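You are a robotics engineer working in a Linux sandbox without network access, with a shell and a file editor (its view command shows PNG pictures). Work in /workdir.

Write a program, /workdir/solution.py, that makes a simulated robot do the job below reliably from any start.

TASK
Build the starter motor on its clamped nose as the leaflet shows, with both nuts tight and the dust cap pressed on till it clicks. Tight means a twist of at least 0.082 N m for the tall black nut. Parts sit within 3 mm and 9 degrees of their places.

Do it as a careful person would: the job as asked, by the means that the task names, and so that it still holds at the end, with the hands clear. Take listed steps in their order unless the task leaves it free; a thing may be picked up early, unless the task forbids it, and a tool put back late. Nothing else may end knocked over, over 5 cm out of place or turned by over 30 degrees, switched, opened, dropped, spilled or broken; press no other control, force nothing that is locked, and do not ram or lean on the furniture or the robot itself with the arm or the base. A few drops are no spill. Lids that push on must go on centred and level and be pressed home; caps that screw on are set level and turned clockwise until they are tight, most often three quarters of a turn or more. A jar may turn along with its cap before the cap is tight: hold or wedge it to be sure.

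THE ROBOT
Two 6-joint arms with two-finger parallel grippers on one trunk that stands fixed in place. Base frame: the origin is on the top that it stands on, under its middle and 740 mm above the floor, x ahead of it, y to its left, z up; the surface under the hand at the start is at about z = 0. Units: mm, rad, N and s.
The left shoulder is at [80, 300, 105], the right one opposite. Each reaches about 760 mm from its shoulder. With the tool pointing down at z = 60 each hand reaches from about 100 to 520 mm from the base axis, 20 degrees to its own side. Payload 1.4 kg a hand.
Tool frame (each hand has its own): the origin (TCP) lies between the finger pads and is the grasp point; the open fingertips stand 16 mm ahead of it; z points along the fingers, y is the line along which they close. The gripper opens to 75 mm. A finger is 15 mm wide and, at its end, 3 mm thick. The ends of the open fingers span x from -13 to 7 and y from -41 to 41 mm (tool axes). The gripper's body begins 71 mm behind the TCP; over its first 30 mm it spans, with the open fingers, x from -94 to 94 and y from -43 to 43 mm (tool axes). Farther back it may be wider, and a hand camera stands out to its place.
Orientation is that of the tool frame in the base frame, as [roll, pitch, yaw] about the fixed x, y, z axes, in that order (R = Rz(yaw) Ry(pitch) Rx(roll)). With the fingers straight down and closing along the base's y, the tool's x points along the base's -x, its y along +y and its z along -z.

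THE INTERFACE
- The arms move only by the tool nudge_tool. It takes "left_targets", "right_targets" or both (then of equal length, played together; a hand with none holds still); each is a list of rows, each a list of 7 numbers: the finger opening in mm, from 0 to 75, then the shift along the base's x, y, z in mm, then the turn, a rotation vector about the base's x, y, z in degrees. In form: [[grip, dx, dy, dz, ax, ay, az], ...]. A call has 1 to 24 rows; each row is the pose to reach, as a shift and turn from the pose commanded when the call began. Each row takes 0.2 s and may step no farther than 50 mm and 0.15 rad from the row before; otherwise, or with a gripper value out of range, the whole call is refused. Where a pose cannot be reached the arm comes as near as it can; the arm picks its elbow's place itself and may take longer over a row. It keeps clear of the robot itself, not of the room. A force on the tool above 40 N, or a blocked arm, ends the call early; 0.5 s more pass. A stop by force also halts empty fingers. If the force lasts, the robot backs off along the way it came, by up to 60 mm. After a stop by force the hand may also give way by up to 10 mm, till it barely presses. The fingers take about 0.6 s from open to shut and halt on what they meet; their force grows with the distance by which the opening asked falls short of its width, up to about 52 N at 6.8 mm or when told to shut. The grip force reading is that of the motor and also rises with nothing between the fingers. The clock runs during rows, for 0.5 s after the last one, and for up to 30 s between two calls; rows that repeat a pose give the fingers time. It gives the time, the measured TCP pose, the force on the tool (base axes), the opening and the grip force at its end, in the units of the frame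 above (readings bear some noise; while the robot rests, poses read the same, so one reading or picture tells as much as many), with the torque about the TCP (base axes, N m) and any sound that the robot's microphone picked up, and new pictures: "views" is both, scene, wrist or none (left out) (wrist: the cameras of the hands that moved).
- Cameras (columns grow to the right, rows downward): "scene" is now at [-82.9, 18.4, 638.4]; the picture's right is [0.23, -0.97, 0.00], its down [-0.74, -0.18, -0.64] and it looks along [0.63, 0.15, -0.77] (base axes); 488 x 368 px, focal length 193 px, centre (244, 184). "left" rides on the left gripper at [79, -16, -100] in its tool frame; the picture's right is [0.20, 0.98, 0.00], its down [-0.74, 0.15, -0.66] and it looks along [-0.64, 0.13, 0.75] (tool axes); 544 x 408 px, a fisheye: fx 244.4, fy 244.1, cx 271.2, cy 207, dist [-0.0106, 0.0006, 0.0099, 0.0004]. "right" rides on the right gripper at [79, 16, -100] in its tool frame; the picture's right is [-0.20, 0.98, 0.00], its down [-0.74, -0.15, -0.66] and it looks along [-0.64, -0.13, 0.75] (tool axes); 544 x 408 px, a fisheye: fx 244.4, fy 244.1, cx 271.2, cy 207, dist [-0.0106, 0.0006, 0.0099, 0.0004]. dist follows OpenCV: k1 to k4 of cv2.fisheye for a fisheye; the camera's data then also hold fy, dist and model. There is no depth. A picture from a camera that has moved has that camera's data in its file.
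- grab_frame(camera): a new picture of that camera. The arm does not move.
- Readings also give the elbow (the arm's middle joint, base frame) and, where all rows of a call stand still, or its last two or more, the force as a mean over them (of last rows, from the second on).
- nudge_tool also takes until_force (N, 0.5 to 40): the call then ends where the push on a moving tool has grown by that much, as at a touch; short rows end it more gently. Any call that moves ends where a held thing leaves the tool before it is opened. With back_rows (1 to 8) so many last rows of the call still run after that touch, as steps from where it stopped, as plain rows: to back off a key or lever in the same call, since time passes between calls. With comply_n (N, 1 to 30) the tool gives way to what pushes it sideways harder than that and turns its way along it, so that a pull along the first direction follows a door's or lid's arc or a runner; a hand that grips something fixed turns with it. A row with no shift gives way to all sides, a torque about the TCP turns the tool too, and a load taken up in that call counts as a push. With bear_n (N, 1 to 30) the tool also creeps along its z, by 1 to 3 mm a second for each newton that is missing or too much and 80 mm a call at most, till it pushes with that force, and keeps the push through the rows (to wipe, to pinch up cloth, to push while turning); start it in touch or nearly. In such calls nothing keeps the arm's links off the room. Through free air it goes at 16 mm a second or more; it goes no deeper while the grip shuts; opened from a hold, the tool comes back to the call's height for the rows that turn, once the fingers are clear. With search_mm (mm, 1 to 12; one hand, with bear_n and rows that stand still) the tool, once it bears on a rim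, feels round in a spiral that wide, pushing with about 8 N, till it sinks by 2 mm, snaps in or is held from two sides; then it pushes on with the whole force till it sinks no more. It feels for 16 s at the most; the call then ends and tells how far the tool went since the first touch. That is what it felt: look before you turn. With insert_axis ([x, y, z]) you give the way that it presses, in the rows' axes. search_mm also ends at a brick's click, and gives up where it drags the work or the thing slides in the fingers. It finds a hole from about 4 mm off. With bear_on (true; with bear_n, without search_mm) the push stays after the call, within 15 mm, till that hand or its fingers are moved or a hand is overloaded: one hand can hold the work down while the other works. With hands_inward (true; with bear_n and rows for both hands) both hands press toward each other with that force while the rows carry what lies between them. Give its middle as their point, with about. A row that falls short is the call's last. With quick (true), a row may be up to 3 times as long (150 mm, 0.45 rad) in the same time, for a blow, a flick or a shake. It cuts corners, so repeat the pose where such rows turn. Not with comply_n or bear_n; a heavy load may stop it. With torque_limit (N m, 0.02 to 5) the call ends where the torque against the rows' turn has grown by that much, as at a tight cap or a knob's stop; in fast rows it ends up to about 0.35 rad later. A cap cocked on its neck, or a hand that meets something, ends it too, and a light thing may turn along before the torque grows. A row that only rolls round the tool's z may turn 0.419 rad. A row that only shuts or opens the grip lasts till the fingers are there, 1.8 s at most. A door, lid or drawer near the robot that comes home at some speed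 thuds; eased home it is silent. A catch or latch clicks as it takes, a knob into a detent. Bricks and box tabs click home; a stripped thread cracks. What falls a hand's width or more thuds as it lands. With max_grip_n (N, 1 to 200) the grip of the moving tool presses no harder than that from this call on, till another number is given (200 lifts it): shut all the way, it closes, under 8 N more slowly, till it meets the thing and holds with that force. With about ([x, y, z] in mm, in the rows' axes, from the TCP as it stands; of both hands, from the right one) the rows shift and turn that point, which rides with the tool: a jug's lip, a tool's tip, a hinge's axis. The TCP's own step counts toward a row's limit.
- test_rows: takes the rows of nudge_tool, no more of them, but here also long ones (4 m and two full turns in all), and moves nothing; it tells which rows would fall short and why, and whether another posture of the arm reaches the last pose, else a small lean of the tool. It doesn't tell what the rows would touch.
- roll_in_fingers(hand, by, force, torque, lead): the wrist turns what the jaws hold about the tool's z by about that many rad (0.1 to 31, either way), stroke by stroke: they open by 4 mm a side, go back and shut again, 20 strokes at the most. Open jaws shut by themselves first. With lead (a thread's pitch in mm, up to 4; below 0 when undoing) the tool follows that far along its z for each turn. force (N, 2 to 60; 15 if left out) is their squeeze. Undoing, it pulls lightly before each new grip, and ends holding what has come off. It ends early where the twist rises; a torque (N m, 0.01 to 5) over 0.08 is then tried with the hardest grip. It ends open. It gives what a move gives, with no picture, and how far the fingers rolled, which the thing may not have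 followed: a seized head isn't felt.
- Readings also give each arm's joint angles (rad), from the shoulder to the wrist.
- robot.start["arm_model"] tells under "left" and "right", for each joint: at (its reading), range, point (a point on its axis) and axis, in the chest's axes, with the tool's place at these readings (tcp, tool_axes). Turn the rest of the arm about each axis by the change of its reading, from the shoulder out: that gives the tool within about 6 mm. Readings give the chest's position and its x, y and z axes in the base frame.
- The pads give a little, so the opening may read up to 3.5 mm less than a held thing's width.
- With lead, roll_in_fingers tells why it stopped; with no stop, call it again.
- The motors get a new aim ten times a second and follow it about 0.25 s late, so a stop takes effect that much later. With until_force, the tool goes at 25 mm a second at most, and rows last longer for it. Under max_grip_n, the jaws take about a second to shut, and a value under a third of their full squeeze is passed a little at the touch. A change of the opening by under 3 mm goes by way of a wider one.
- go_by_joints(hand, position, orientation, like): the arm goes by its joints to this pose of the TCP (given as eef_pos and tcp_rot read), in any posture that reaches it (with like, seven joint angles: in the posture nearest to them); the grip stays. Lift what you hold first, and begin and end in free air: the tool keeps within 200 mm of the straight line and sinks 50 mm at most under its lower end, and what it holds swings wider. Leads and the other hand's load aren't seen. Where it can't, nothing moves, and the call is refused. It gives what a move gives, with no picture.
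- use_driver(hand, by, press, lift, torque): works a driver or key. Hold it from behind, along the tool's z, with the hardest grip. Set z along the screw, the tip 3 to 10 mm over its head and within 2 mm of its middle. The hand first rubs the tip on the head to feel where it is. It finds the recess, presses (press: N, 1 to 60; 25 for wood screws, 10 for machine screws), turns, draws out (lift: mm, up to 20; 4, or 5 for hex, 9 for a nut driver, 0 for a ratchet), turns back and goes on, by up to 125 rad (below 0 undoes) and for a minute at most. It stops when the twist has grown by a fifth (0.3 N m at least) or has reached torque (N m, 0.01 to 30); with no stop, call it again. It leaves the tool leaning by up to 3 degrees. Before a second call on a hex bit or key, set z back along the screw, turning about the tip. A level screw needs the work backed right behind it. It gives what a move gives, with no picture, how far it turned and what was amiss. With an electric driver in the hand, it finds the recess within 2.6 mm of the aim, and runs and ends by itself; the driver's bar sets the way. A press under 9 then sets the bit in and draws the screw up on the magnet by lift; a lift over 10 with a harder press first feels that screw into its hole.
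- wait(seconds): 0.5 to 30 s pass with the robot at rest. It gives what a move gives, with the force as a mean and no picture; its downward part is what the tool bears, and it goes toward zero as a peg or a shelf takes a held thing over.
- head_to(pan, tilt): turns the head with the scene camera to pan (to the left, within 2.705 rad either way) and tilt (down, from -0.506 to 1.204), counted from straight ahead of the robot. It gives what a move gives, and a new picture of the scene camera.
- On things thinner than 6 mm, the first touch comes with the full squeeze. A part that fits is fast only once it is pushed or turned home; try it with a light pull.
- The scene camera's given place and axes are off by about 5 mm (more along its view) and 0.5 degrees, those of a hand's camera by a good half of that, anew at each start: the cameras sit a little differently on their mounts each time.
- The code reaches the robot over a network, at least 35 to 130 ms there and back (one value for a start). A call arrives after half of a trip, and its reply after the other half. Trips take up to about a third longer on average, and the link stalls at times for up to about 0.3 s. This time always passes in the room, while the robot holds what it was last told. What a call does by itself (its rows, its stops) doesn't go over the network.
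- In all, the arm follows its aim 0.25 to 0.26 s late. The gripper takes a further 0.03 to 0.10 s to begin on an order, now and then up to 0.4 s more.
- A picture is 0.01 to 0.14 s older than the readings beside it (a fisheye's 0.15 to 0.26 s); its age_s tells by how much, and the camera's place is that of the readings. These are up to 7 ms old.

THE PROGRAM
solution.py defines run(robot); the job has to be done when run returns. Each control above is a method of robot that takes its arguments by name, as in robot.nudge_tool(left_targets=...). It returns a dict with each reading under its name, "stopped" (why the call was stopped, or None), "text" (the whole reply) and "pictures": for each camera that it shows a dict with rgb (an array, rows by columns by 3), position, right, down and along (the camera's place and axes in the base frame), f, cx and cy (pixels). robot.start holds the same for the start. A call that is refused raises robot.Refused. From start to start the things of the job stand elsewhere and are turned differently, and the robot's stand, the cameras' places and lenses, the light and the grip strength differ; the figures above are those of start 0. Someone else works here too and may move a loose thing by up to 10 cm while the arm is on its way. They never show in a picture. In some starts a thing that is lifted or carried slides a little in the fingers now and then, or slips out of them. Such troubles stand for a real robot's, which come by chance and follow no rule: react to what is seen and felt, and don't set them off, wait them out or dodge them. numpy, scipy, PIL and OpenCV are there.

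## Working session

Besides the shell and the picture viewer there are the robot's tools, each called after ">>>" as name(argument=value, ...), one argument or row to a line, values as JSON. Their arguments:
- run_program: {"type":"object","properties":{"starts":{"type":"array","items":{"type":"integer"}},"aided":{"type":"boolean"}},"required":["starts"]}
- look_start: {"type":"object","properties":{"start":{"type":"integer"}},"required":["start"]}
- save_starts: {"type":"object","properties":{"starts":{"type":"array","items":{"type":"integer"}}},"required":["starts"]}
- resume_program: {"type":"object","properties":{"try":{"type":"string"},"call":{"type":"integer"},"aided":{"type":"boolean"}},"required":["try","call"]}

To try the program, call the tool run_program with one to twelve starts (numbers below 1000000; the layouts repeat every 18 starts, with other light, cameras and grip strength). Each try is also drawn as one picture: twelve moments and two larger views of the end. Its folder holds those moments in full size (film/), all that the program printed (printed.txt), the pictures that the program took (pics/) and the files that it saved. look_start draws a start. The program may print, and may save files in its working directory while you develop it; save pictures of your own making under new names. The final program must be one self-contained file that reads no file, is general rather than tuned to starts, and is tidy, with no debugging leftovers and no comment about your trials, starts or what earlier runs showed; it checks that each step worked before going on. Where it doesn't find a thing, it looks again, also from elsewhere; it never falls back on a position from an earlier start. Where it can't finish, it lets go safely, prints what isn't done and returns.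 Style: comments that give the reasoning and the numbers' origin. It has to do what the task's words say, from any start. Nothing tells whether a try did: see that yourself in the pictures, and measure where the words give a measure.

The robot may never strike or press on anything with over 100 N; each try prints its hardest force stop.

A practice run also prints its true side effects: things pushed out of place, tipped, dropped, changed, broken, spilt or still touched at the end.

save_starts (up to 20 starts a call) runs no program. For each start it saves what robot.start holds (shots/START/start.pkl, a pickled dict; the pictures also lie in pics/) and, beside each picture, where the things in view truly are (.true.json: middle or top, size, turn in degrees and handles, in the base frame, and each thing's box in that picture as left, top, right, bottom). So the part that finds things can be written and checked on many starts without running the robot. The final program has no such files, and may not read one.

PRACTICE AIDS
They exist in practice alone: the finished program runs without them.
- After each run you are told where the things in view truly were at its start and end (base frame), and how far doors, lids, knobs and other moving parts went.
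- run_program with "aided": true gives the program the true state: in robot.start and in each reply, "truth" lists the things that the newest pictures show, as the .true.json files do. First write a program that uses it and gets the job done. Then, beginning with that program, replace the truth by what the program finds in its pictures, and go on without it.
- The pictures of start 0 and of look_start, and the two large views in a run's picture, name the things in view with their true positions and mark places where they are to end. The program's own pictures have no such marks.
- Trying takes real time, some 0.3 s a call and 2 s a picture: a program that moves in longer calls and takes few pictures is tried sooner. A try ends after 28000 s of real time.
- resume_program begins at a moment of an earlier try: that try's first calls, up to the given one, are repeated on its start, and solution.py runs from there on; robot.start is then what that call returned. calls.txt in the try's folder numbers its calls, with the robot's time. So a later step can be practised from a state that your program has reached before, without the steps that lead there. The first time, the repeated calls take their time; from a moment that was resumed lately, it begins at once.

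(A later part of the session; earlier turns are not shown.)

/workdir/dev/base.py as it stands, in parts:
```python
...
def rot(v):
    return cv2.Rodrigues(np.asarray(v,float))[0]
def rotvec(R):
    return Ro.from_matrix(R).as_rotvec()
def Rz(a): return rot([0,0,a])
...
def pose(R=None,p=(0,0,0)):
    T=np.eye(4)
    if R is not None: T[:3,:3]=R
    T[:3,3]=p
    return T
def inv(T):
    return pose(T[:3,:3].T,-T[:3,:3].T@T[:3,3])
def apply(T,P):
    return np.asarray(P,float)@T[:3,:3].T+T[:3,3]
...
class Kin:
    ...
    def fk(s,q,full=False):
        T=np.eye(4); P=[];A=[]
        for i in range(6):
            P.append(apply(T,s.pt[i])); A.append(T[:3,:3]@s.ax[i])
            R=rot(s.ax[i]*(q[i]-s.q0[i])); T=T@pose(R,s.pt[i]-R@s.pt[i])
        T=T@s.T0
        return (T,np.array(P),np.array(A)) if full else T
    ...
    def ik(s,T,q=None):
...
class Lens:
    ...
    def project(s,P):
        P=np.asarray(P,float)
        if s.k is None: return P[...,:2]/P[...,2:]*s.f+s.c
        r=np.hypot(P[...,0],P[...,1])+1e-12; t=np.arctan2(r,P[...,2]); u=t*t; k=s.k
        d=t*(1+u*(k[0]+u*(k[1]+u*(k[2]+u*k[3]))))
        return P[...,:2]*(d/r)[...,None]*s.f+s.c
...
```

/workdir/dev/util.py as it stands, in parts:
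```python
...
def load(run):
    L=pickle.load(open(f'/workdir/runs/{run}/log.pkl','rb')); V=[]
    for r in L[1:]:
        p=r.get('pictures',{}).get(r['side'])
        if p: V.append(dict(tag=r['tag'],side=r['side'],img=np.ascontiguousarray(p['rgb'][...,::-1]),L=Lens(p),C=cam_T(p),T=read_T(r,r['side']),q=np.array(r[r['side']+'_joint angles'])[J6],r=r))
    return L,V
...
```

View /workdir/tmp/a.png

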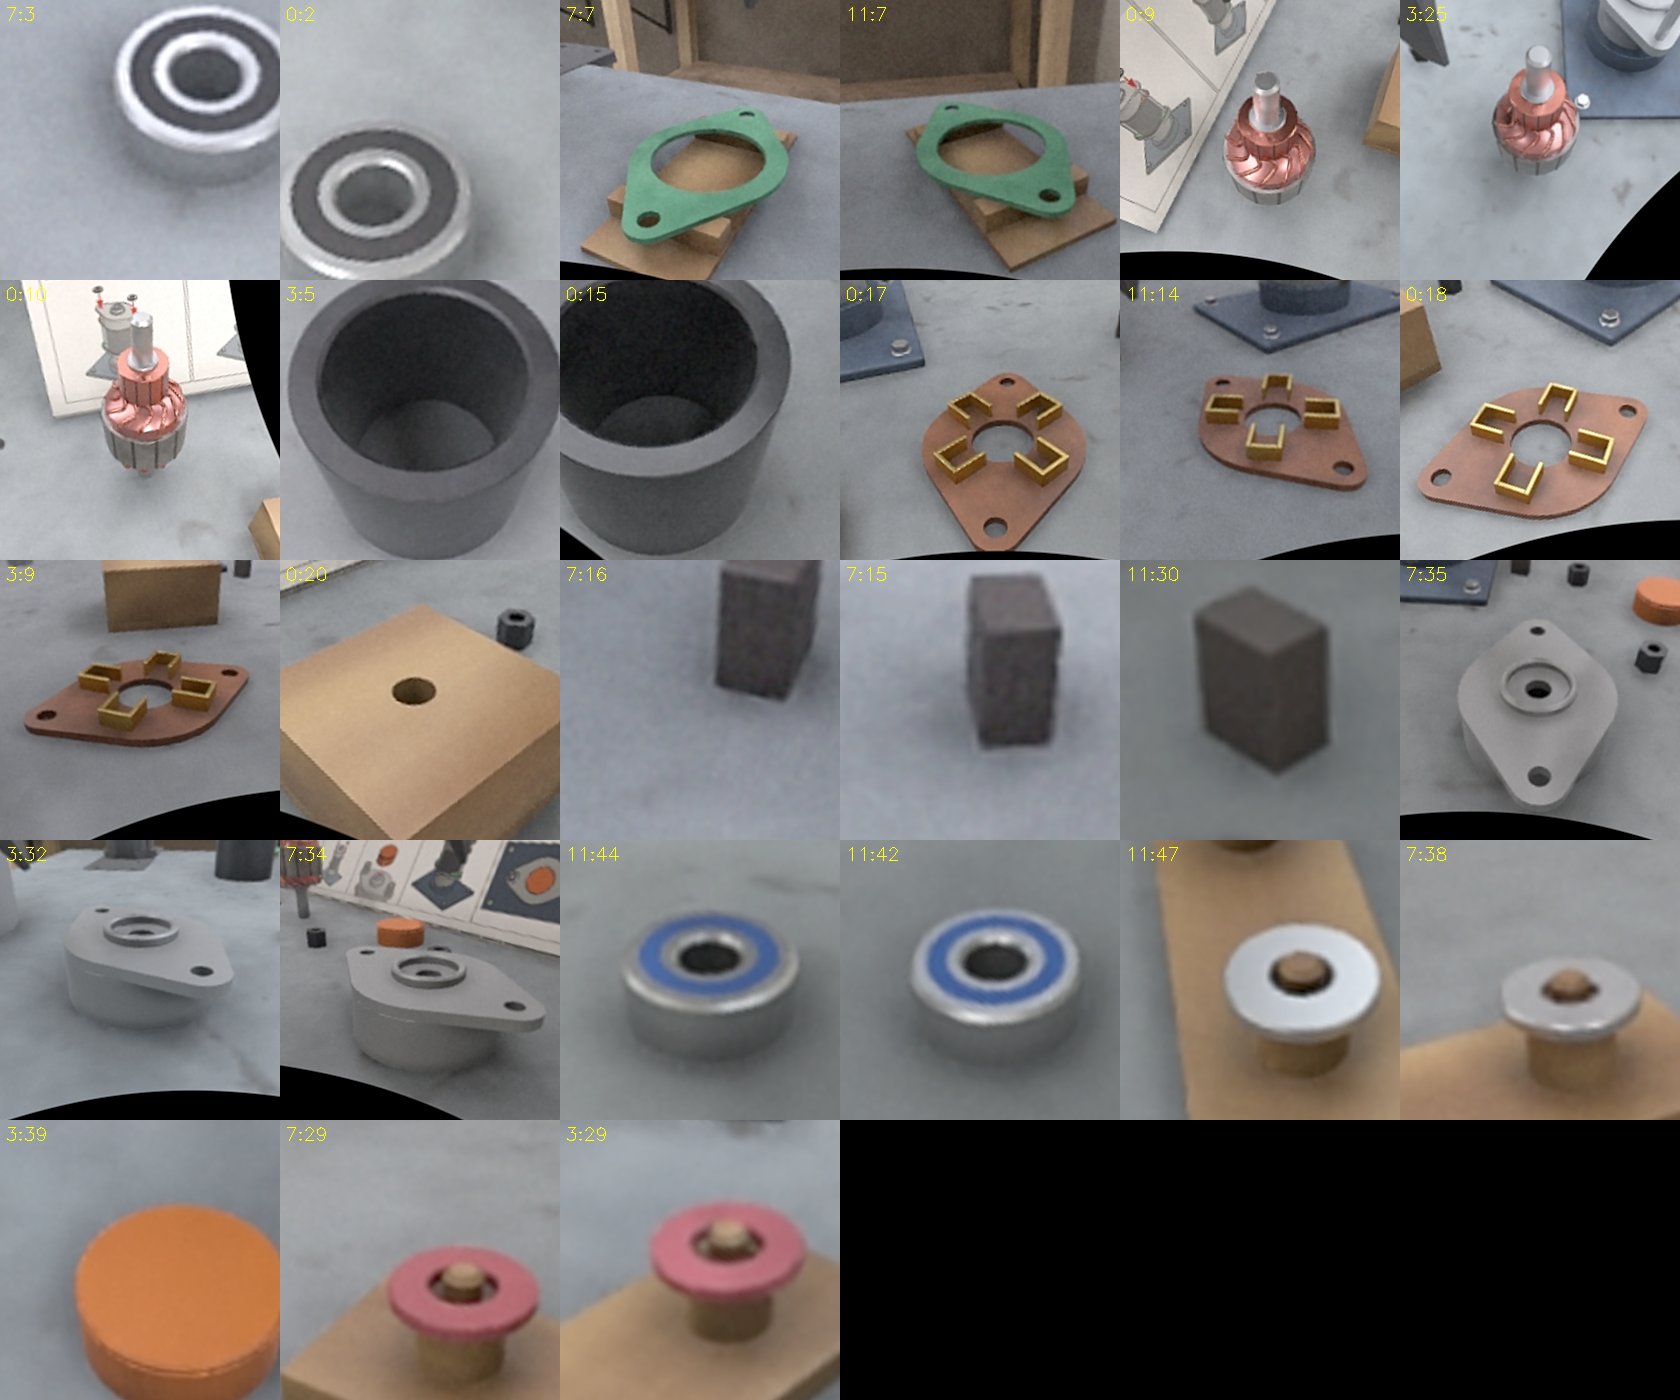

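```bash
cd /workdir; cat > dev/ba.py <<'EOF'
from util import *
import scipy.sparse as sp, scipy.sparse.linalg as spl, time
def gripmask(V,side):
    A=np.array([cv2.cvtColor(v['img'],cv2.COLOR_BGR2GRAY) for v in V if v['side']==side and v['tag']!='grip'],float)
    med=np.median(A,0); ref=np.median(med[20:140,150:400])
    m=(med>0.62*ref).astype(np.uint8); m[305:]=0
    return cv2.erode(m,np.ones((11,11),np.uint8),borderValue=0)
X0,X1,Y0,Y1=0,680,-520,400
def orth(v,things):
    X,Y=np.meshgrid(np.arange(X0,X1+1,8.),np.arange(Y0,Y1+1,8.),indexing='ij')
    X,Y=np.meshgrid(np.arange(X0,X1,1.),np.arange(Y0,Y1,1.),indexing='ij')
    P=apply(inv(v['E']),np.stack([X,Y,0*X],-1)).astype(np.float32); uv=v['L'].project(P).astype(np.float32)
    D=np.linalg.norm(P,axis=-1); res=D*D/v['E'][2,3]/244
    m=v['mask'].copy()
    for t in things:
        s=np.array(t['size'])/2+3; c=np.array([[a,b,d] for a in(-1,0,1) for b in(-1,0,1) for d in(-1,0,1)])*s
        Q=apply(inv(v['E']),c@Rz(np.radians(t['yaw'])).T+t['centre'])
        Q=Q[Q[:,2]>0]
        if len(Q)>2: cv2.fillConvexPoly(m,cv2.convexHull(v['L'].project(Q).astype(np.int32)),0)
    g=np.log(v['img'].astype(np.float32).mean(2)+5)
    o=cv2.remap(cv2.GaussianBlur(g,(0,0),.6),uv[...,0],uv[...,1],cv2.INTER_LINEAR)
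    M=(cv2.remap(m,uv[...,0],uv[...,1],cv2.INTER_NEAREST)>0)&(res<2.6)&(Y<375)&(Y>-350)&((X<545)|(Y<-200))&~((X<90)&(np.abs(Y)>190))
    M=M.astype(np.float32)
    b=lambda s:cv2.GaussianBlur(o*M,(0,0),s)/(cv2.GaussianBlur(M,(0,0),s)+1e-4)
    return (b(1.3)-b(6))*M,M,res
def match(V,things,S,H=18):
    O=[orth(v,things) for v in V]
    ok=[cv2.erode(o[1],np.ones((2*H+1,2*H+1)),borderValue=0) for o in O]
    obs=[];pts=[]
    for x in range(H+S,X1-X0-H-S-1,16):
      for y in range(H+S,Y1-Y0-H-S-1,16):
        I=[i for i in range(len(V)) if ok[i][x,y]]
        if len(I)<2: continue
        r=min(I,key=lambda i:O[i][2][x,y]); t=O[r][0][x-H:x+H+1,y-H:y+H+1]; tr=[(r,x,y,.9)]
        for i in I:
            if i==r: continue
            c=cv2.matchTemplate(O[i][0][x-H-S:x+H+S+1,y-H-S:y+H+S+1],t,cv2.TM_CCOEFF_NORMED)
            a,b=np.unravel_index(c.argmax(),c.shape)
            if c[a,b]<.62 or min(a,b)==0 or max(a,b)==2*S: continue
            g=np.array([c[a+1,b]-c[a-1,b],c[a,b+1]-c[a,b-1]])/2; xy=(c[a+1,b+1]+c[a-1,b-1]-c[a+1,b-1]-c[a-1,b+1])/4
            Hs=np.array([[c[a+1,b]+c[a-1,b]-2*c[a,b],xy],[xy,c[a,b+1]+c[a,b-1]-2*c[a,b]]])
            if np.linalg.det(Hs)<1e-5: continue
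            d=-np.linalg.solve(Hs,g)
            if np.abs(d).max()<1: tr.append((i,x+a-S+d[0],y+b-S+d[1],c[a,b]))
        if len(tr)>1:
            for i,a,b,c in tr: obs.append((i,len(pts),*apply(inv(V[i]['E']),[a+X0,b+Y0,0]),c))
            pts.append([x+X0,y+Y0])
    return np.array(obs),np.array(pts,float)
def solve(V,obs,pts,sc):
    ci=obs[:,0].astype(int); pi=obs[:,1].astype(int); ray=obs[:,2:5]; n=len(V); m=len(obs)
    for it in range(14):
        E=np.array([v['E'] for v in V]); d=np.einsum('nij,nj->ni',E[ci,:3,:3],ray); d*=(-E[ci,2,3]/d[:,2])[:,None]
        e=(E[ci,:3,3]+d)[:,:2]-pts[pi]
        A=np.zeros((m,2,3)); A[:,0,0]=A[:,1,1]=1; A[:,:,2]=-d[:,:2]/d[:,2:]
        Jc=np.concatenate([A,np.cross(d[:,None,:],A)],2)
        s=max(sc,sc*8*.6**it); w=np.sqrt(1/(1+(e**2).sum(1)/s**2))/s
        rows=np.arange(2*m).reshape(m,2)
        J=sp.coo_matrix((np.r_[(Jc*w[:,None,None]).ravel(),-np.repeat(w,2)],(np.r_[np.repeat(rows.ravel(),6),rows.ravel()],np.r_[(ci[:,None,None]*6+np.arange(6)+np.zeros((1,2,1),int)).ravel(),(6*n+pi[:,None]*2+np.arange(2)).ravel()])),shape=(2*m,6*n+2*len(pts))).tocsr()
        pw=np.r_[np.tile([1/10]*3+[1/.06]*3,n),np.zeros(2*len(pts))]**2
        pe=np.r_[np.concatenate([np.r_[v['E'][:3,3]-v['C'][:3,3],rotvec(v['E'][:3,:3]@v['C'][:3,:3].T)] for v in V]),np.zeros(2*len(pts))]
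        Hh=(J.T@J+sp.diags(pw+1e-9)).tocsc()
        dx=-spl.spsolve(Hh,J.T@(e*w[:,None]).ravel()+pw*pe)
        for i,v in enumerate(V):
            v['E']=pose(rot(dx[6*i+3:6*i+6])@v['E'][:3,:3],v['E'][:3,3]+dx[6*i:6*i+3])
        pts+=dx[6*n:].reshape(-1,2)
    en=np.linalg.norm(e,axis=1)
    for i,v in enumerate(V): v['n']=int(((ci==i)&(en<.7)).sum()); v['H']=Hh[6*i:6*i+6,6*i:6*i+6].toarray()
    print(m,len(pts),'med',np.median(en).round(3),'inl',(en<1).mean().round(2))
if __name__=='__main__':
    s=int(sys.argv[1]); L,V=load(f'004_start{s}')
    things=L[0]['truth']+[dict(centre=[348,30,25],size=[100,125,50],yaw=0),dict(centre=[348,30,70],size=[14,90,140],yaw=0),dict(centre=[378,185,16],size=[66,66,32],yaw=0)]
    things=[dict(t,size=[70,30,30]) if 'washer' in t['name'] else t for t in things]
    mk={x:gripmask(V,x) for x in('left','right')}
    V=[v for v in V if v['tag']!='grip']
    for v in V: v['mask']=mk[v['side']]; v['E']=v['C'].copy()
    for S,sc in((26,1.5),(14,.6),(4,.3)):
        t=time.time(); obs,pts=match(V,things,S); solve(V,obs,pts,sc)
    print([v['n'] for v in V])
    pickle.dump((L[0],V),open(f'/workdir/tmp/ba{s}.pkl','wb'))
EOF
cd dev; export OMP_NUM_THREADS=1 OPENBLAS_NUM_THREADS=1; time ( (python3 ba.py 0; python3 ba.py 3) > ../tmp/o1 2>&1 & (python3 ba.py 7; python3 ba.py 11) > ../tmp/o2 2>&1; wait); cat ../tmp/o1 ../tmp/o2
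```

```text
Traceback (most recent call last):
  File "/workdir/dev/ba.py", line 72, in <module>
    things=[dict(t,size=[70,30,30]) if 'washer' in t['name'] else t for t in things]
                                                   ~^^^^^^^^
KeyError: 'name'
Traceback (most recent call last):
  File "/workdir/dev/ba.py", line 72, in <module>
    things=[dict(t,size=[70,30,30]) if 'washer' in t['name'] else t for t in things]
                                                   ~^^^^^^^^
KeyError: 'name'
Traceback (most recent call last):
  File "/workdir/dev/ba.py", line 72, in <module>
    things=[dict(t,size=[70,30,30]) if 'washer' in t['name'] else t for t in things]
                                                   ~^^^^^^^^
KeyError: 'name'
Traceback (most recent call last):
  File "/workdir/dev/ba.py", line 72, in <module>
    things=[dict(t,size=[70,30,30]) if 'washer' in t['name'] else t for t in things]
                                                   ~^^^^^^^^
KeyError: 'name'
real	0m0.758s
user	0m1.140s
sys	0m0.291s
```

```bash
cd /workdir/dev; sed -i "s/'washer' in t\['name'\]/'washer' in t.get('name','')/" ba.py; export OMP_NUM_THREADS=1 OPENBLAS_NUM_THREADS=1; time ( (python3 ba.py 0; python3 ba.py 3) > ../tmp/o1 2>&1 & (python3 ba.py 7; python3 ba.py 11) > ../tmp/o2 2>&1; wait); cat ../tmp/o1 ../tmp/o2
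python3 -c "
from util import *
st,V=pickle.load(open('../tmp/ba0.pkl','rb'))
for v in V:
    X=inv(v['T'])@v['C']; Tt=v['E']@inv(X)
    print(v['side'][0],v['tag'][:8],v['n'],v['q'].round(2),(Tt[:3,3]-v['T'][:3,3]).round(1),np.degrees(rotvec(Tt[:3,:3]@v['T'][:3,:3].T)).round(1))
"
```

```text
1452 413 med 0.342 inl 0.87
1575 424 med 0.216 inl 0.94
1486 403 med 0.161 inl 0.95
[70, 60, 68, 86, 39, 23, 5, 8, 20, 10, 39, 12, 41, 28, 5, 41, 8, 2, 20, 14, 9, 3, 55, 0, 0, 5, 74, 83, 36, 37, 7, 19, 1, 49, 14, 40, 44, 10, 13, 29, 16, 31, 35, 13, 38, 4, 1, 10, 17, 75]
1480 466 med 0.211 inl 0.99
1572 490 med 0.155 inl 0.99
1521 472 med 0.122 inl 0.98
[55, 34, 19, 28, 25, 30, 6, 21, 15, 16, 4, 3, 13, 8, 9, 2, 8, 54, 122, 75, 80, 72, 66, 54, 49, 24, 3, 12, 32, 11, 32, 2, 50, 3, 66, 12, 66, 63, 37, 33, 0, 0, 28, 18, 121]
1127 373 med 0.266 inl 0.95
1263 393 med 0.162 inl 0.99
1213 387 med 0.135 inl 0.98
[39, 59, 49, 44, 20, 44, 27, 24, 38, 0, 17, 20, 5, 0, 14, 36, 38, 18, 26, 13, 0, 1, 5, 40, 112, 23, 5, 36, 42, 22, 3, 19, 26, 62, 18, 0, 53, 23, 1, 4, 21, 115]
1820 462 med 0.281 inl 0.95
1954 475 med 0.171 inl 0.98
1925 463 med 0.139 inl 0.98
[60, 48, 38, 38, 53, 4, 1, 1, 0, 3, 15, 7, 21, 12, 19, 27, 20, 0, 31, 29, 48, 134, 44, 89, 48, 95, 45, 56, 42, 47, 43, 4, 27, 55, 17, 28, 26, 12, 5, 48, 37, 24, 14, 42, 17, 13, 27, 28, 26, 49, 4, 47, 33, 4, 134]
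l still 70 [0.   0.44 1.26 1.45 1.57 0.01] [ 7.3  3.8 -3.7] [ 0.7 -2.7  0. ]
l large bl 60 [ 1.16  0.02  2.09  0.9   0.93 -1.09] [ -1.8 -12.   -2.5] [-2.9 -1.7 -0.7]
l large bl 68 [ 1.22 -0.11  2.26  0.51  1.21 -0.33] [ 0.2 -9.8  0.1] [-2.5 -1.7 -0.6]
l large bl 86 [1.17 0.01 2.07 0.78 1.78 0.48] [-0.3 -6.  -1.5] [-2.2 -1.1 -1. ]
l large bl 39 [ 1.38 -0.33  2.49  0.41  2.    0.64] [-1.5 -5.4  2.4] [-2.1 -1.  -1. ]
l green st 23 [ 0.05  0.09  1.99  1.45  1.07 -1.95] [11.1 -2.1 -4.7] [-0.2 -3.9 -0.2]
l green st 5 [-0.11 -0.44  2.63  0.12  1.3  -0.2 ] [ 1.2  4.8 11.5] [ 0.3 -2.   0.8]
l green st 8 [-0.16 -0.19  2.27  0.62  1.31 -0.03] [4.4 5.6 3.2] [ 1.3 -3.6  0.2]
l green st 20 [-0.1  -0.17  2.24  0.72  1.72  0.76] [3.  5.4 2.5] [ 0.4 -2.8  0.2]
l starter  10 [ 0.27  0.51  1.3   1.3   1.43 -1.28] [ 8.8 -2.6  0.1] [ 0.9 -3.7 -0.4]
l starter  39 [-0.38  0.11  2.06  0.75  1.15  1.16] [ 0.6  6.3 -0.1] [ 1.1 -2.9  0. ]
l starter  12 [0.22 0.29 1.52 1.17 2.27 1.56] [0.5 0.4 3.7] [-1.3 -3.  -0.7]
l starter  41 [-0.16  0.08  1.95  0.89  1.6   1.63] [1.5 3.6 1.9] [ 0.4 -2.9 -0.1]
l black ma 28 [ 1.12 -0.25  2.3   1.07  1.46 -1.03] [  0.7 -12.6  -3.1] [-2.5 -1.6 -0.9]
l black ma 5 [ 0.58 -0.32  2.34  1.06  0.92 -1.21] [ 4.4 -7.5 -0.7] [-1.5 -3.7 -0.3]
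l black ma 41 [ 1.02 -0.18  2.29  0.87  1.76 -0.07] [ 2.7 -7.7 -1.2] [-2.3 -1.5 -0.9]
l black ma 8 [ 0.35 -0.22  2.25  1.16  1.78  1.25] [ 4.5  0.7 -1.6] [-2.  -1.8  0.6]
l brown br 2 [ 0.39 -0.01  2.12  1.11  0.89 -1.75] [ 3.5 -9.  -1.2] [-0.3 -3.8 -0.5]
l brown br 20 [ 0.48 -0.12  2.23  0.57  1.12 -0.38] [ 5.5 -2.2  3. ] [-0.9 -3.2 -0.4]
l brown br 14 [ 0.39 -0.24  2.33  0.61  1.83  1.22] [3.3 1.3 1.8] [-0.9 -2.6  0. ]
l armature 9 [ 0.48 -0.05  2.19  0.54  1.25 -0.97] [ 6.1 -6.6  3.3] [-1.3 -2.8 -0.9]
l armature 3 [ 0.39 -0.1   2.21  0.47  2.    0.67] [3.2 5.  0.7] [ 0.4 -3.7 -2.1]
l studs 55 [ 0.86 -0.03  1.74  0.85  1.35 -0.84] [ 0.6 -8.8  3.7] [-1.8 -2.4 -0.7]
l studs 0 [ 0.94 -0.05  1.79  0.64  1.97  0.28] [-0.  0.  0.] [0. 0. 0.]
l studs 0 [1.08 0.46 1.14 1.37 2.47 1.08] [-0. -0.  0.] [ 0.  0. -0.]
l studs 5 [0.94 0.43 1.16 1.4  2.35 1.48] [ 3.   5.1 -5.7] [-0.7 -1.  -0.4]
l home 74 [0.01 0.44 1.25 1.45 1.57 0.02] [ 6.9  4.5 -3.4] [ 0.8 -2.8  0.1]
r still 83 [0.   0.44 1.27 1.44 1.57 0.01] [  0.3   4.4 -14.3] [ 2.3 -3.2  0.9]
r carbon b 36 [0.11 0.49 1.55 1.13 2.26 1.7 ] [-13.   -0.4  -7.1] [ 2.4 -1.1  0.2]
r alloy en 37 [0.48 0.26 1.78 0.76 1.91 0.81] [ 1.6 -3.8 -5.9] [ 1.8 -1.3  1.3]
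r alloy en 7 [0.65 0.06 2.09 0.41 2.19 0.74] [ 1.3 -1.5 -2.5] [ 0.9 -0.9  1.8]
r alloy en 19 [0.48 0.16 1.95 0.41 1.6  0.  ] [ 3.8  0.7 -1.2] [ 1.2 -2.1  1.7]
r alloy en 1 [ 0.48  0.24  1.79  1.    0.96 -1.48] [ 8.3  4.9 -3.7] [ 0.3 -2.  -1.9]
r small bl 49 [0.18 0.31 1.74 0.86 2.17 1.41] [-9.  -0.2 -5.7] [ 1.7 -1.3  1.2]
r small bl 14 [0.04 0.22 1.99 0.34 1.88 0.51] [-4.3 -0.1 -0.5] [ 0.4 -2.4  2.2]
r small bl 40 [ 0.12  0.34  1.74  0.7   1.11 -0.91] [ 0.2  4.8 -0. ] [ 1.7 -4.   1.1]
r small bl 44 [ 0.09  0.59  1.36  1.23  0.95 -1.39] [-1.2  8.9 -3.3] [ 2.8 -4.4  0.6]
r steel st 10 [ 0.83 -0.02  2.15  0.99  2.28  1.32] [ 0.8  2.4 -8.6] [1.6 0.6 1.3]
r steel st 13 [ 0.49 -0.34  2.47  0.42  1.67  0.52] [ 5.9  5.8 -1. ] [ 1.3 -3.   2.6]
r steel st 29 [ 0.85 -0.27  2.38  0.41  1.56 -0.58] [-0.8 12.8  3.6] [ 1.7 -2.2  2.9]
r steel st 16 [ 0.56  0.15  1.94  1.21  0.92 -1.62] [ 1.4 16.1 -0.8] [ 4.  -2.9  1.4]
r orange d 31 [ 0.34 -0.12  2.3   0.64  2.25  0.78] [ 1.4  3.8 -4.6] [ 1.6 -1.   1.3]
r orange d 35 [-0.03  0.03  2.12  0.7   1.17 -0.01] [ 5.   5.4 -3.6] [ 0.7 -4.7  1. ]
r orange d 13 [-0.09 -0.43  2.55  0.35  1.35 -0.19] [6.1 6.7 2.5] [ 0.1 -4.1  2.1]
r orange d 38 [ 0.03  0.09  2.06  0.76  1.18 -0.88] [ 4.6  8.8 -1.6] [ 1.6 -4.   1.1]
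r studs 4 [0.82 0.45 1.03 1.42 1.93 1.13] [ -0.1   1.1 -10.4] [ 1.9 -0.9  1.8]
r studs 1 [0.87 0.19 1.53 0.66 1.64 0.34] [1.3 3.8 2.7] [ 1.1 -0.9  1. ]
r studs 10 [ 0.73  0.1   1.63  0.61  1.19 -0.01] [-0.4  1.   9.2] [ 1.1 -1.8  1.1]
r studs 17 [ 0.85  0.56  0.9   1.28  1.31 -0.46] [0.5 7.1 1. ] [ 1.  -1.3  0.5]
r home 75 [0.   0.43 1.27 1.44 1.57 0.  ] [  0.4   5.2 -13.9] [ 2.1 -3.4  0.9]
real	0m25.688s
user	0m43.649s
sys	0m6.626s
```

```bash
cd /workdir/dev; cat > errmodel.py <<'EOF'
from ba import *
from scipy.optimize import minimize
def reduced(V,obs,pts,s=.2):
    ci=obs[:,0].astype(int); pi=obs[:,1].astype(int); ray=obs[:,2:5]; n=len(V); m=len(obs)
    E=np.array([v['E'] for v in V]); d=np.einsum('nij,nj->ni',E[ci,:3,:3],ray); d*=(-E[ci,2,3]/d[:,2])[:,None]
    X=(E[ci,:3,3]+d)[:,:2]; w=np.ones(m)
    for it in range(10):
        pts=np.stack([np.bincount(pi,w*w*X[:,k])/np.bincount(pi,w*w) for k in(0,1)],1); e=X-pts[pi]; w=1/(1+(e**2).sum(1)/.5**2)/s/2.2
    A=np.zeros((m,2,3)); A[:,0,0]=A[:,1,1]=1; A[:,:,2]=-d[:,:2]/d[:,2:]
    Jc=np.concatenate([A,np.cross(d[:,None,:],A)],2); rows=np.arange(2*m).reshape(m,2)
    J=sp.coo_matrix((np.r_[(Jc*w[:,None,None]).ravel(),-np.repeat(w,2)],(np.r_[np.repeat(rows.ravel(),6),rows.ravel()],np.r_[(ci[:,None,None]*6+np.arange(6)+np.zeros((1,2,1),int)).ravel(),(6*n+pi[:,None]*2+np.arange(2)).ravel()])),shape=(2*m,6*n+2*len(pts))).tocsr()
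    H=(J.T@J).toarray(); g=J.T@(e*w[:,None]).ravel(); k=6*n; Di=1/np.diag(H)[k:]
    S=H[:k,:k]-(H[:k,k:]*Di)@H[k:,:k]; g=g[:k]-(H[:k,k:]*Di)@g[k:]
    sc=np.tile([1,1,1,1/200,1/200,1/200],n); l,U=np.linalg.eigh(S*sc*sc[:,None]); ok=l>1e-3
    W=(U[:,ok]*np.sqrt(l[ok])).T/sc; r0=(U[:,ok]/np.sqrt(l[ok])).T@(g*sc)
    return W,r0
def torques(K,q):
    T,P,A=K.fk(q,True)
    coms=[(1,1.3,(P[1]+P[2])/2),(2,.9,(P[2]+P[3])/2),(3,.46,(P[3]+P[4])/2),(4,.37,P[5]),(5,.8,apply(T,[-25,0,-95]))]
    return np.array([sum(np.cross(c-P[i],[0,0,-9.81e-3*m])@A[i] for l,m,c in coms if l>=i) for i in range(6)])
G=dict(off=(6,.02),flex=(2,.002),flexw=(3,.01),play=(3,.005),dirn0=(1,.002),dirn=(2,.002),dirw=(3,.002),gain=(6,.005),sq=(6,.003),h2=(12,.002),camp=(3,2),camr=(3,.005),basep=(3,1),baser=(2,.004),linkp=(15,.5),linkr=(15,.002))
sl={};o=0
for k,(n,s) in G.items(): sl[k]=slice(o,o+n); o+=n
NP=o
def model(K,v,p,t0):
    q=v['qq']; t=v['tau']; x=q-[0,.3,1.6,1,1.57,0]
    dq=p[sl['off']]+p[sl['gain']]*np.sin(x)+p[sl['sq']]*(np.cos(x)-1)+(p[sl['h2']].reshape(2,6)*[np.sin(2*x),np.cos(2*x)]).sum(0)
    dq[1:3]+=p[sl['flex']]*t[1:3]; dq[3:]+=p[sl['flexw']]*t[3:]+p[sl['play']]*np.tanh(t[3:]/t0)
    dq+=np.r_[p[sl['dirn0']],p[sl['dirn']],p[sl['dirw']]]*v['dir']
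    T=pose(rot(np.r_[p[sl['baser']],0])); T[:3,3]=K.pt[0]-T[:3,:3]@K.pt[0]+p[sl['basep']]
    for i in range(6):
        R=rot(K.ax[i]*(q[i]+dq[i]-K.q0[i])); tt=0
        if i: R=rot(p[sl['linkr']][3*i-3:3*i])@R; tt=p[sl['linkp']][3*i-3:3*i]
        T=T@pose(R,K.pt[i]-R@K.pt[i]+tt)
    return T@K.T0@v['X']@pose(rot(p[sl['camr']]),p[sl['camp']])
def prep(s):
    st,V=pickle.load(open(f'../tmp/ba{s}.pkl','rb'))
    things=st['truth']+[dict(centre=[348,30,25],size=[100,125,50],yaw=0),dict(centre=[348,30,70],size=[14,90,140],yaw=0),dict(centre=[378,185,16],size=[66,66,32],yaw=0)]
    things=[dict(t,size=[70,30,30]) if 'washer' in t.get('name','') else t for t in things]
    W,r0=reduced(V,*match(V,things,4))
    K={x:Kin(st,x) for x in('left','right')}
    for x in K:
        Xs=[inv(v['T'])@v['C'] for v in V if v['side']==x]
        X=pose(Ro.from_matrix([a[:3,:3] for a in Xs]).mean().as_matrix(),np.mean([a[:3,3] for a in Xs],0)); last=K[x].q0
        for v in V:
            if v['side']==x:
                v['X']=X; v['qq']=K[x].ik(v['C']@inv(X),v['q']); v['tau']=torques(K[x],v['qq']); v['dir']=np.tanh((v['qq']-last)/.02); last=v['qq']
    return K,V,W,r0
def lin(D,t0,sig):
    K,V,W,r0=D; p=np.zeros(2*NP)
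    def xi(v,p):
        M=model(K[v['side']],v,p,t0); return np.r_[M[:3,3]-v['E'][:3,3],rotvec(M[:3,:3]@v['E'][:3,:3].T)]
    for it in range(2):
        J=np.zeros((6*len(V),2*NP)); e=np.zeros(6*len(V))
        for i,v in enumerate(V):
            o=NP*(v['side']=='right'); pp=p[o:o+NP]; e[6*i:6*i+6]=b=xi(v,pp)
            for k in range(NP):
                d=pp.copy(); d[k]+=1e-5; J[6*i:6*i+6,o+k]=(xi(v,d)-b)/1e-5
        A=W@J; y=-(W@(e-J@p)+r0); p=np.linalg.solve(A.T@A+np.diag(1/sig**2),A.T@y)
    N=np.zeros((6*len(V),6*len(V)))
    for i,v in enumerate(V):
        T,P,Ax=K[v['side']].fk(v['qq'],True); N[6*i:6*i+6,6*i:6*i+6]=np.vstack([np.cross(Ax,v['E'][:3,3]-P).T,Ax.T])
    return A,y,W@N
def sigs(h): return np.tile(np.concatenate([[x]*n for x,(n,_) in zip(h,G.values())]),2)
if __name__=='__main__':
    Ds=[prep(s) for s in(0,3,7,11)]
    h0=np.log([s for n,s in G.values()]+[.001]*6+[1])
    for t0 in (.02,.1):
        Ls=[lin(D,t0,sigs(np.exp(h0))) for D in Ds]
        def cov(A,N,h): return (A*sigs(h)**2)@A.T+(N*np.tile(h[-7:-1],N.shape[1]//6)**2)@N.T+h[-1]**2*np.eye(len(A))
        def nll(lh):
            h=np.exp(lh); t=0
            for A,y,N in Ls:
                c=np.linalg.cholesky(cov(A,N,h)); z=np.linalg.solve(c,y); t+=.5*z@z+np.log(np.diag(c)).sum()
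            return t+.02*((lh-h0)**2).sum()
        r=minimize(nll,h0,method='L-BFGS-B',options=dict(maxiter=30)); h=np.exp(r.x)
        print(t0,r.fun,dict(zip(list(G)+['n0','n1','n2','n3','n4','n5','obs'],h.round(4).tolist())))
    for A,y,N in Ls:
        p=sigs(h)**2*(A.T@np.linalg.solve(cov(A,N,h),y))
        for o in(0,NP): print({k:(p[o:o+NP][sl[k]]*(1 if k[-1]=='p' else 1000)).round(1).tolist() for k in('off','flex','flexw','play','dirn0','dirw','gain','camp')})
EOF
time python3 errmodel.py
```

```text
0.02 1552.7099105679663 {'off': 0.0238, 'flex': 0.0008, 'flexw': 0.0047, 'play': 0.0015, 'dirn0': 0.0013, 'dirn': 0.0003, 'dirw': 0.0006, 'gain': 0.0024, 'sq': 0.0013, 'h2': 0.0005, 'camp': 2.2556, 'camr': 0.0016, 'basep': 1.5329, 'baser': 0.0099, 'linkp': 0.0433, 'linkr': 0.0009, 'n0': 0.0024, 'n1': 0.0009, 'n2': 0.0001, 'n3': 0.0015, 'n4': 0.0006, 'n5': 0.0009, 'obs': 0.8609}
0.1 1545.2815139771408 {'off': 0.0239, 'flex': 0.0008, 'flexw': 0.0034, 'play': 0.0029, 'dirn0': 0.0013, 'dirn': 0.0003, 'dirw': 0.0006, 'gain': 0.0022, 'sq': 0.0016, 'h2': 0.0004, 'camp': 2.2488, 'camr': 0.0016, 'basep': 1.5054, 'baser': 0.0101, 'linkp': 0.0448, 'linkr': 0.001, 'n0': 0.0024, 'n1': 0.0009, 'n2': 0.0001, 'n3': 0.0015, 'n4': 0.0005, 'n5': 0.0009, 'obs': 0.8638}
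{'off': [-19.0, 3.9, -17.3, -42.6, -3.6, -11.3], 'flex': [0.9, 0.7], 'flexw': [3.1, -0.1, 0.9], 'play': [3.5, 1.8, 6.7], 'dirn0': [1.8], 'dirw': [-0.5, -0.7, -0.3], 'gain': [6.3, -0.0, -0.0, -0.1, -0.4, 1.1], 'camp': [3.4, -2.3, 3.4]}
{'off': [-30.2, -5.9, 4.3, -50.4, -44.5, -50.3], 'flex': [0.3, 0.4], 'flexw': [3.0, 0.9, -0.5], 'play': [3.2, -1.3, -3.7], 'dirn0': [-1.0], 'dirw': [-0.0, -0.8, 0.3], 'gain': [-0.1, -0.8, -4.0, 1.6, -0.2, 1.0], 'camp': [-1.2, -1.2, 1.7]}
{'off': [10.2, -1.4, 3.8, -20.1, 0.9, -13.9], 'flex': [0.8, 0.4], 'flexw': [1.8, 0.1, 0.1], 'play': [2.9, 1.0, 1.1], 'dirn0': [-1.2], 'dirw': [-0.4, -0.1, -0.2], 'gain': [0.2, 0.6, -0.6, 0.3, 0.4, -0.2], 'camp': [-0.3, -2.1, -3.0]}
{'off': [-2.9, 8.4, 1.9, 12.1, 28.6, 33.4], 'flex': [0.7, 0.2], 'flexw': [3.2, 0.4, 0.1], 'play': [2.9, 2.5, 0.7], 'dirn0': [-1.3], 'dirw': [0.0, -0.8, -0.3], 'gain': [1.1, 0.3, 0.8, 0.3, 0.8, -0.9], 'camp': [1.0, 1.4, -0.3]}
{'off': [-35.9, 6.2, -1.5, 50.9, -14.3, -19.6], 'flex': [0.5, 0.6], 'flexw': [3.6, 0.3, 0.3], 'play': [2.6, 1.5, 2.1], 'dirn0': [-0.7], 'dirw': [-0.3, -0.1, -0.3], 'gain': [0.4, 0.1, -1.2, 0.9, 0.0, -0.6], 'camp': [2.9, 0.8, 0.2]}
{'off': [41.7, -2.3, 2.6, -41.4, 17.2, 17.0], 'flex': [1.1, -0.1], 'flexw': [2.1, 0.2, 0.2], 'play': [1.8, 0.4, 1.2], 'dirn0': [0.1], 'dirw': [-0.3, -0.3, -0.6], 'gain': [-0.5, 1.0, 0.6, -0.8, -0.0, -1.0], 'camp': [-0.4, 1.0, -2.8]}
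{'off': [-2.0, 12.6, -9.9, 11.6, -4.9, -41.0], 'flex': [0.7, 0.9], 'flexw': [4.0, 1.5, 0.1], 'play': [2.1, 2.4, 0.6], 'dirn0': [-1.2], 'dirw': [-0.1, -0.7, -0.5], 'gain': [0.6, -0.5, -0.3, -0.4, -1.0, -0.5], 'camp': [0.7, 2.5, -5.6]}
{'off': [-4.0, 2.6, 3.3, -5.3, -34.1, 34.9], 'flex': [0.5, 0.3], 'flexw': [2.9, 0.1, -0.0], 'play': [2.6, 2.2, -0.1], 'dirn0': [-1.3], 'dirw': [-0.1, -0.6, -0.4], 'gain': [-0.3, 0.3, -1.0, -0.6, 0.1, 0.2], 'camp': [0.2, -1.1, 2.9]}
real	0m45.134s
user	1m0.092s
sys	0m2.894s
```

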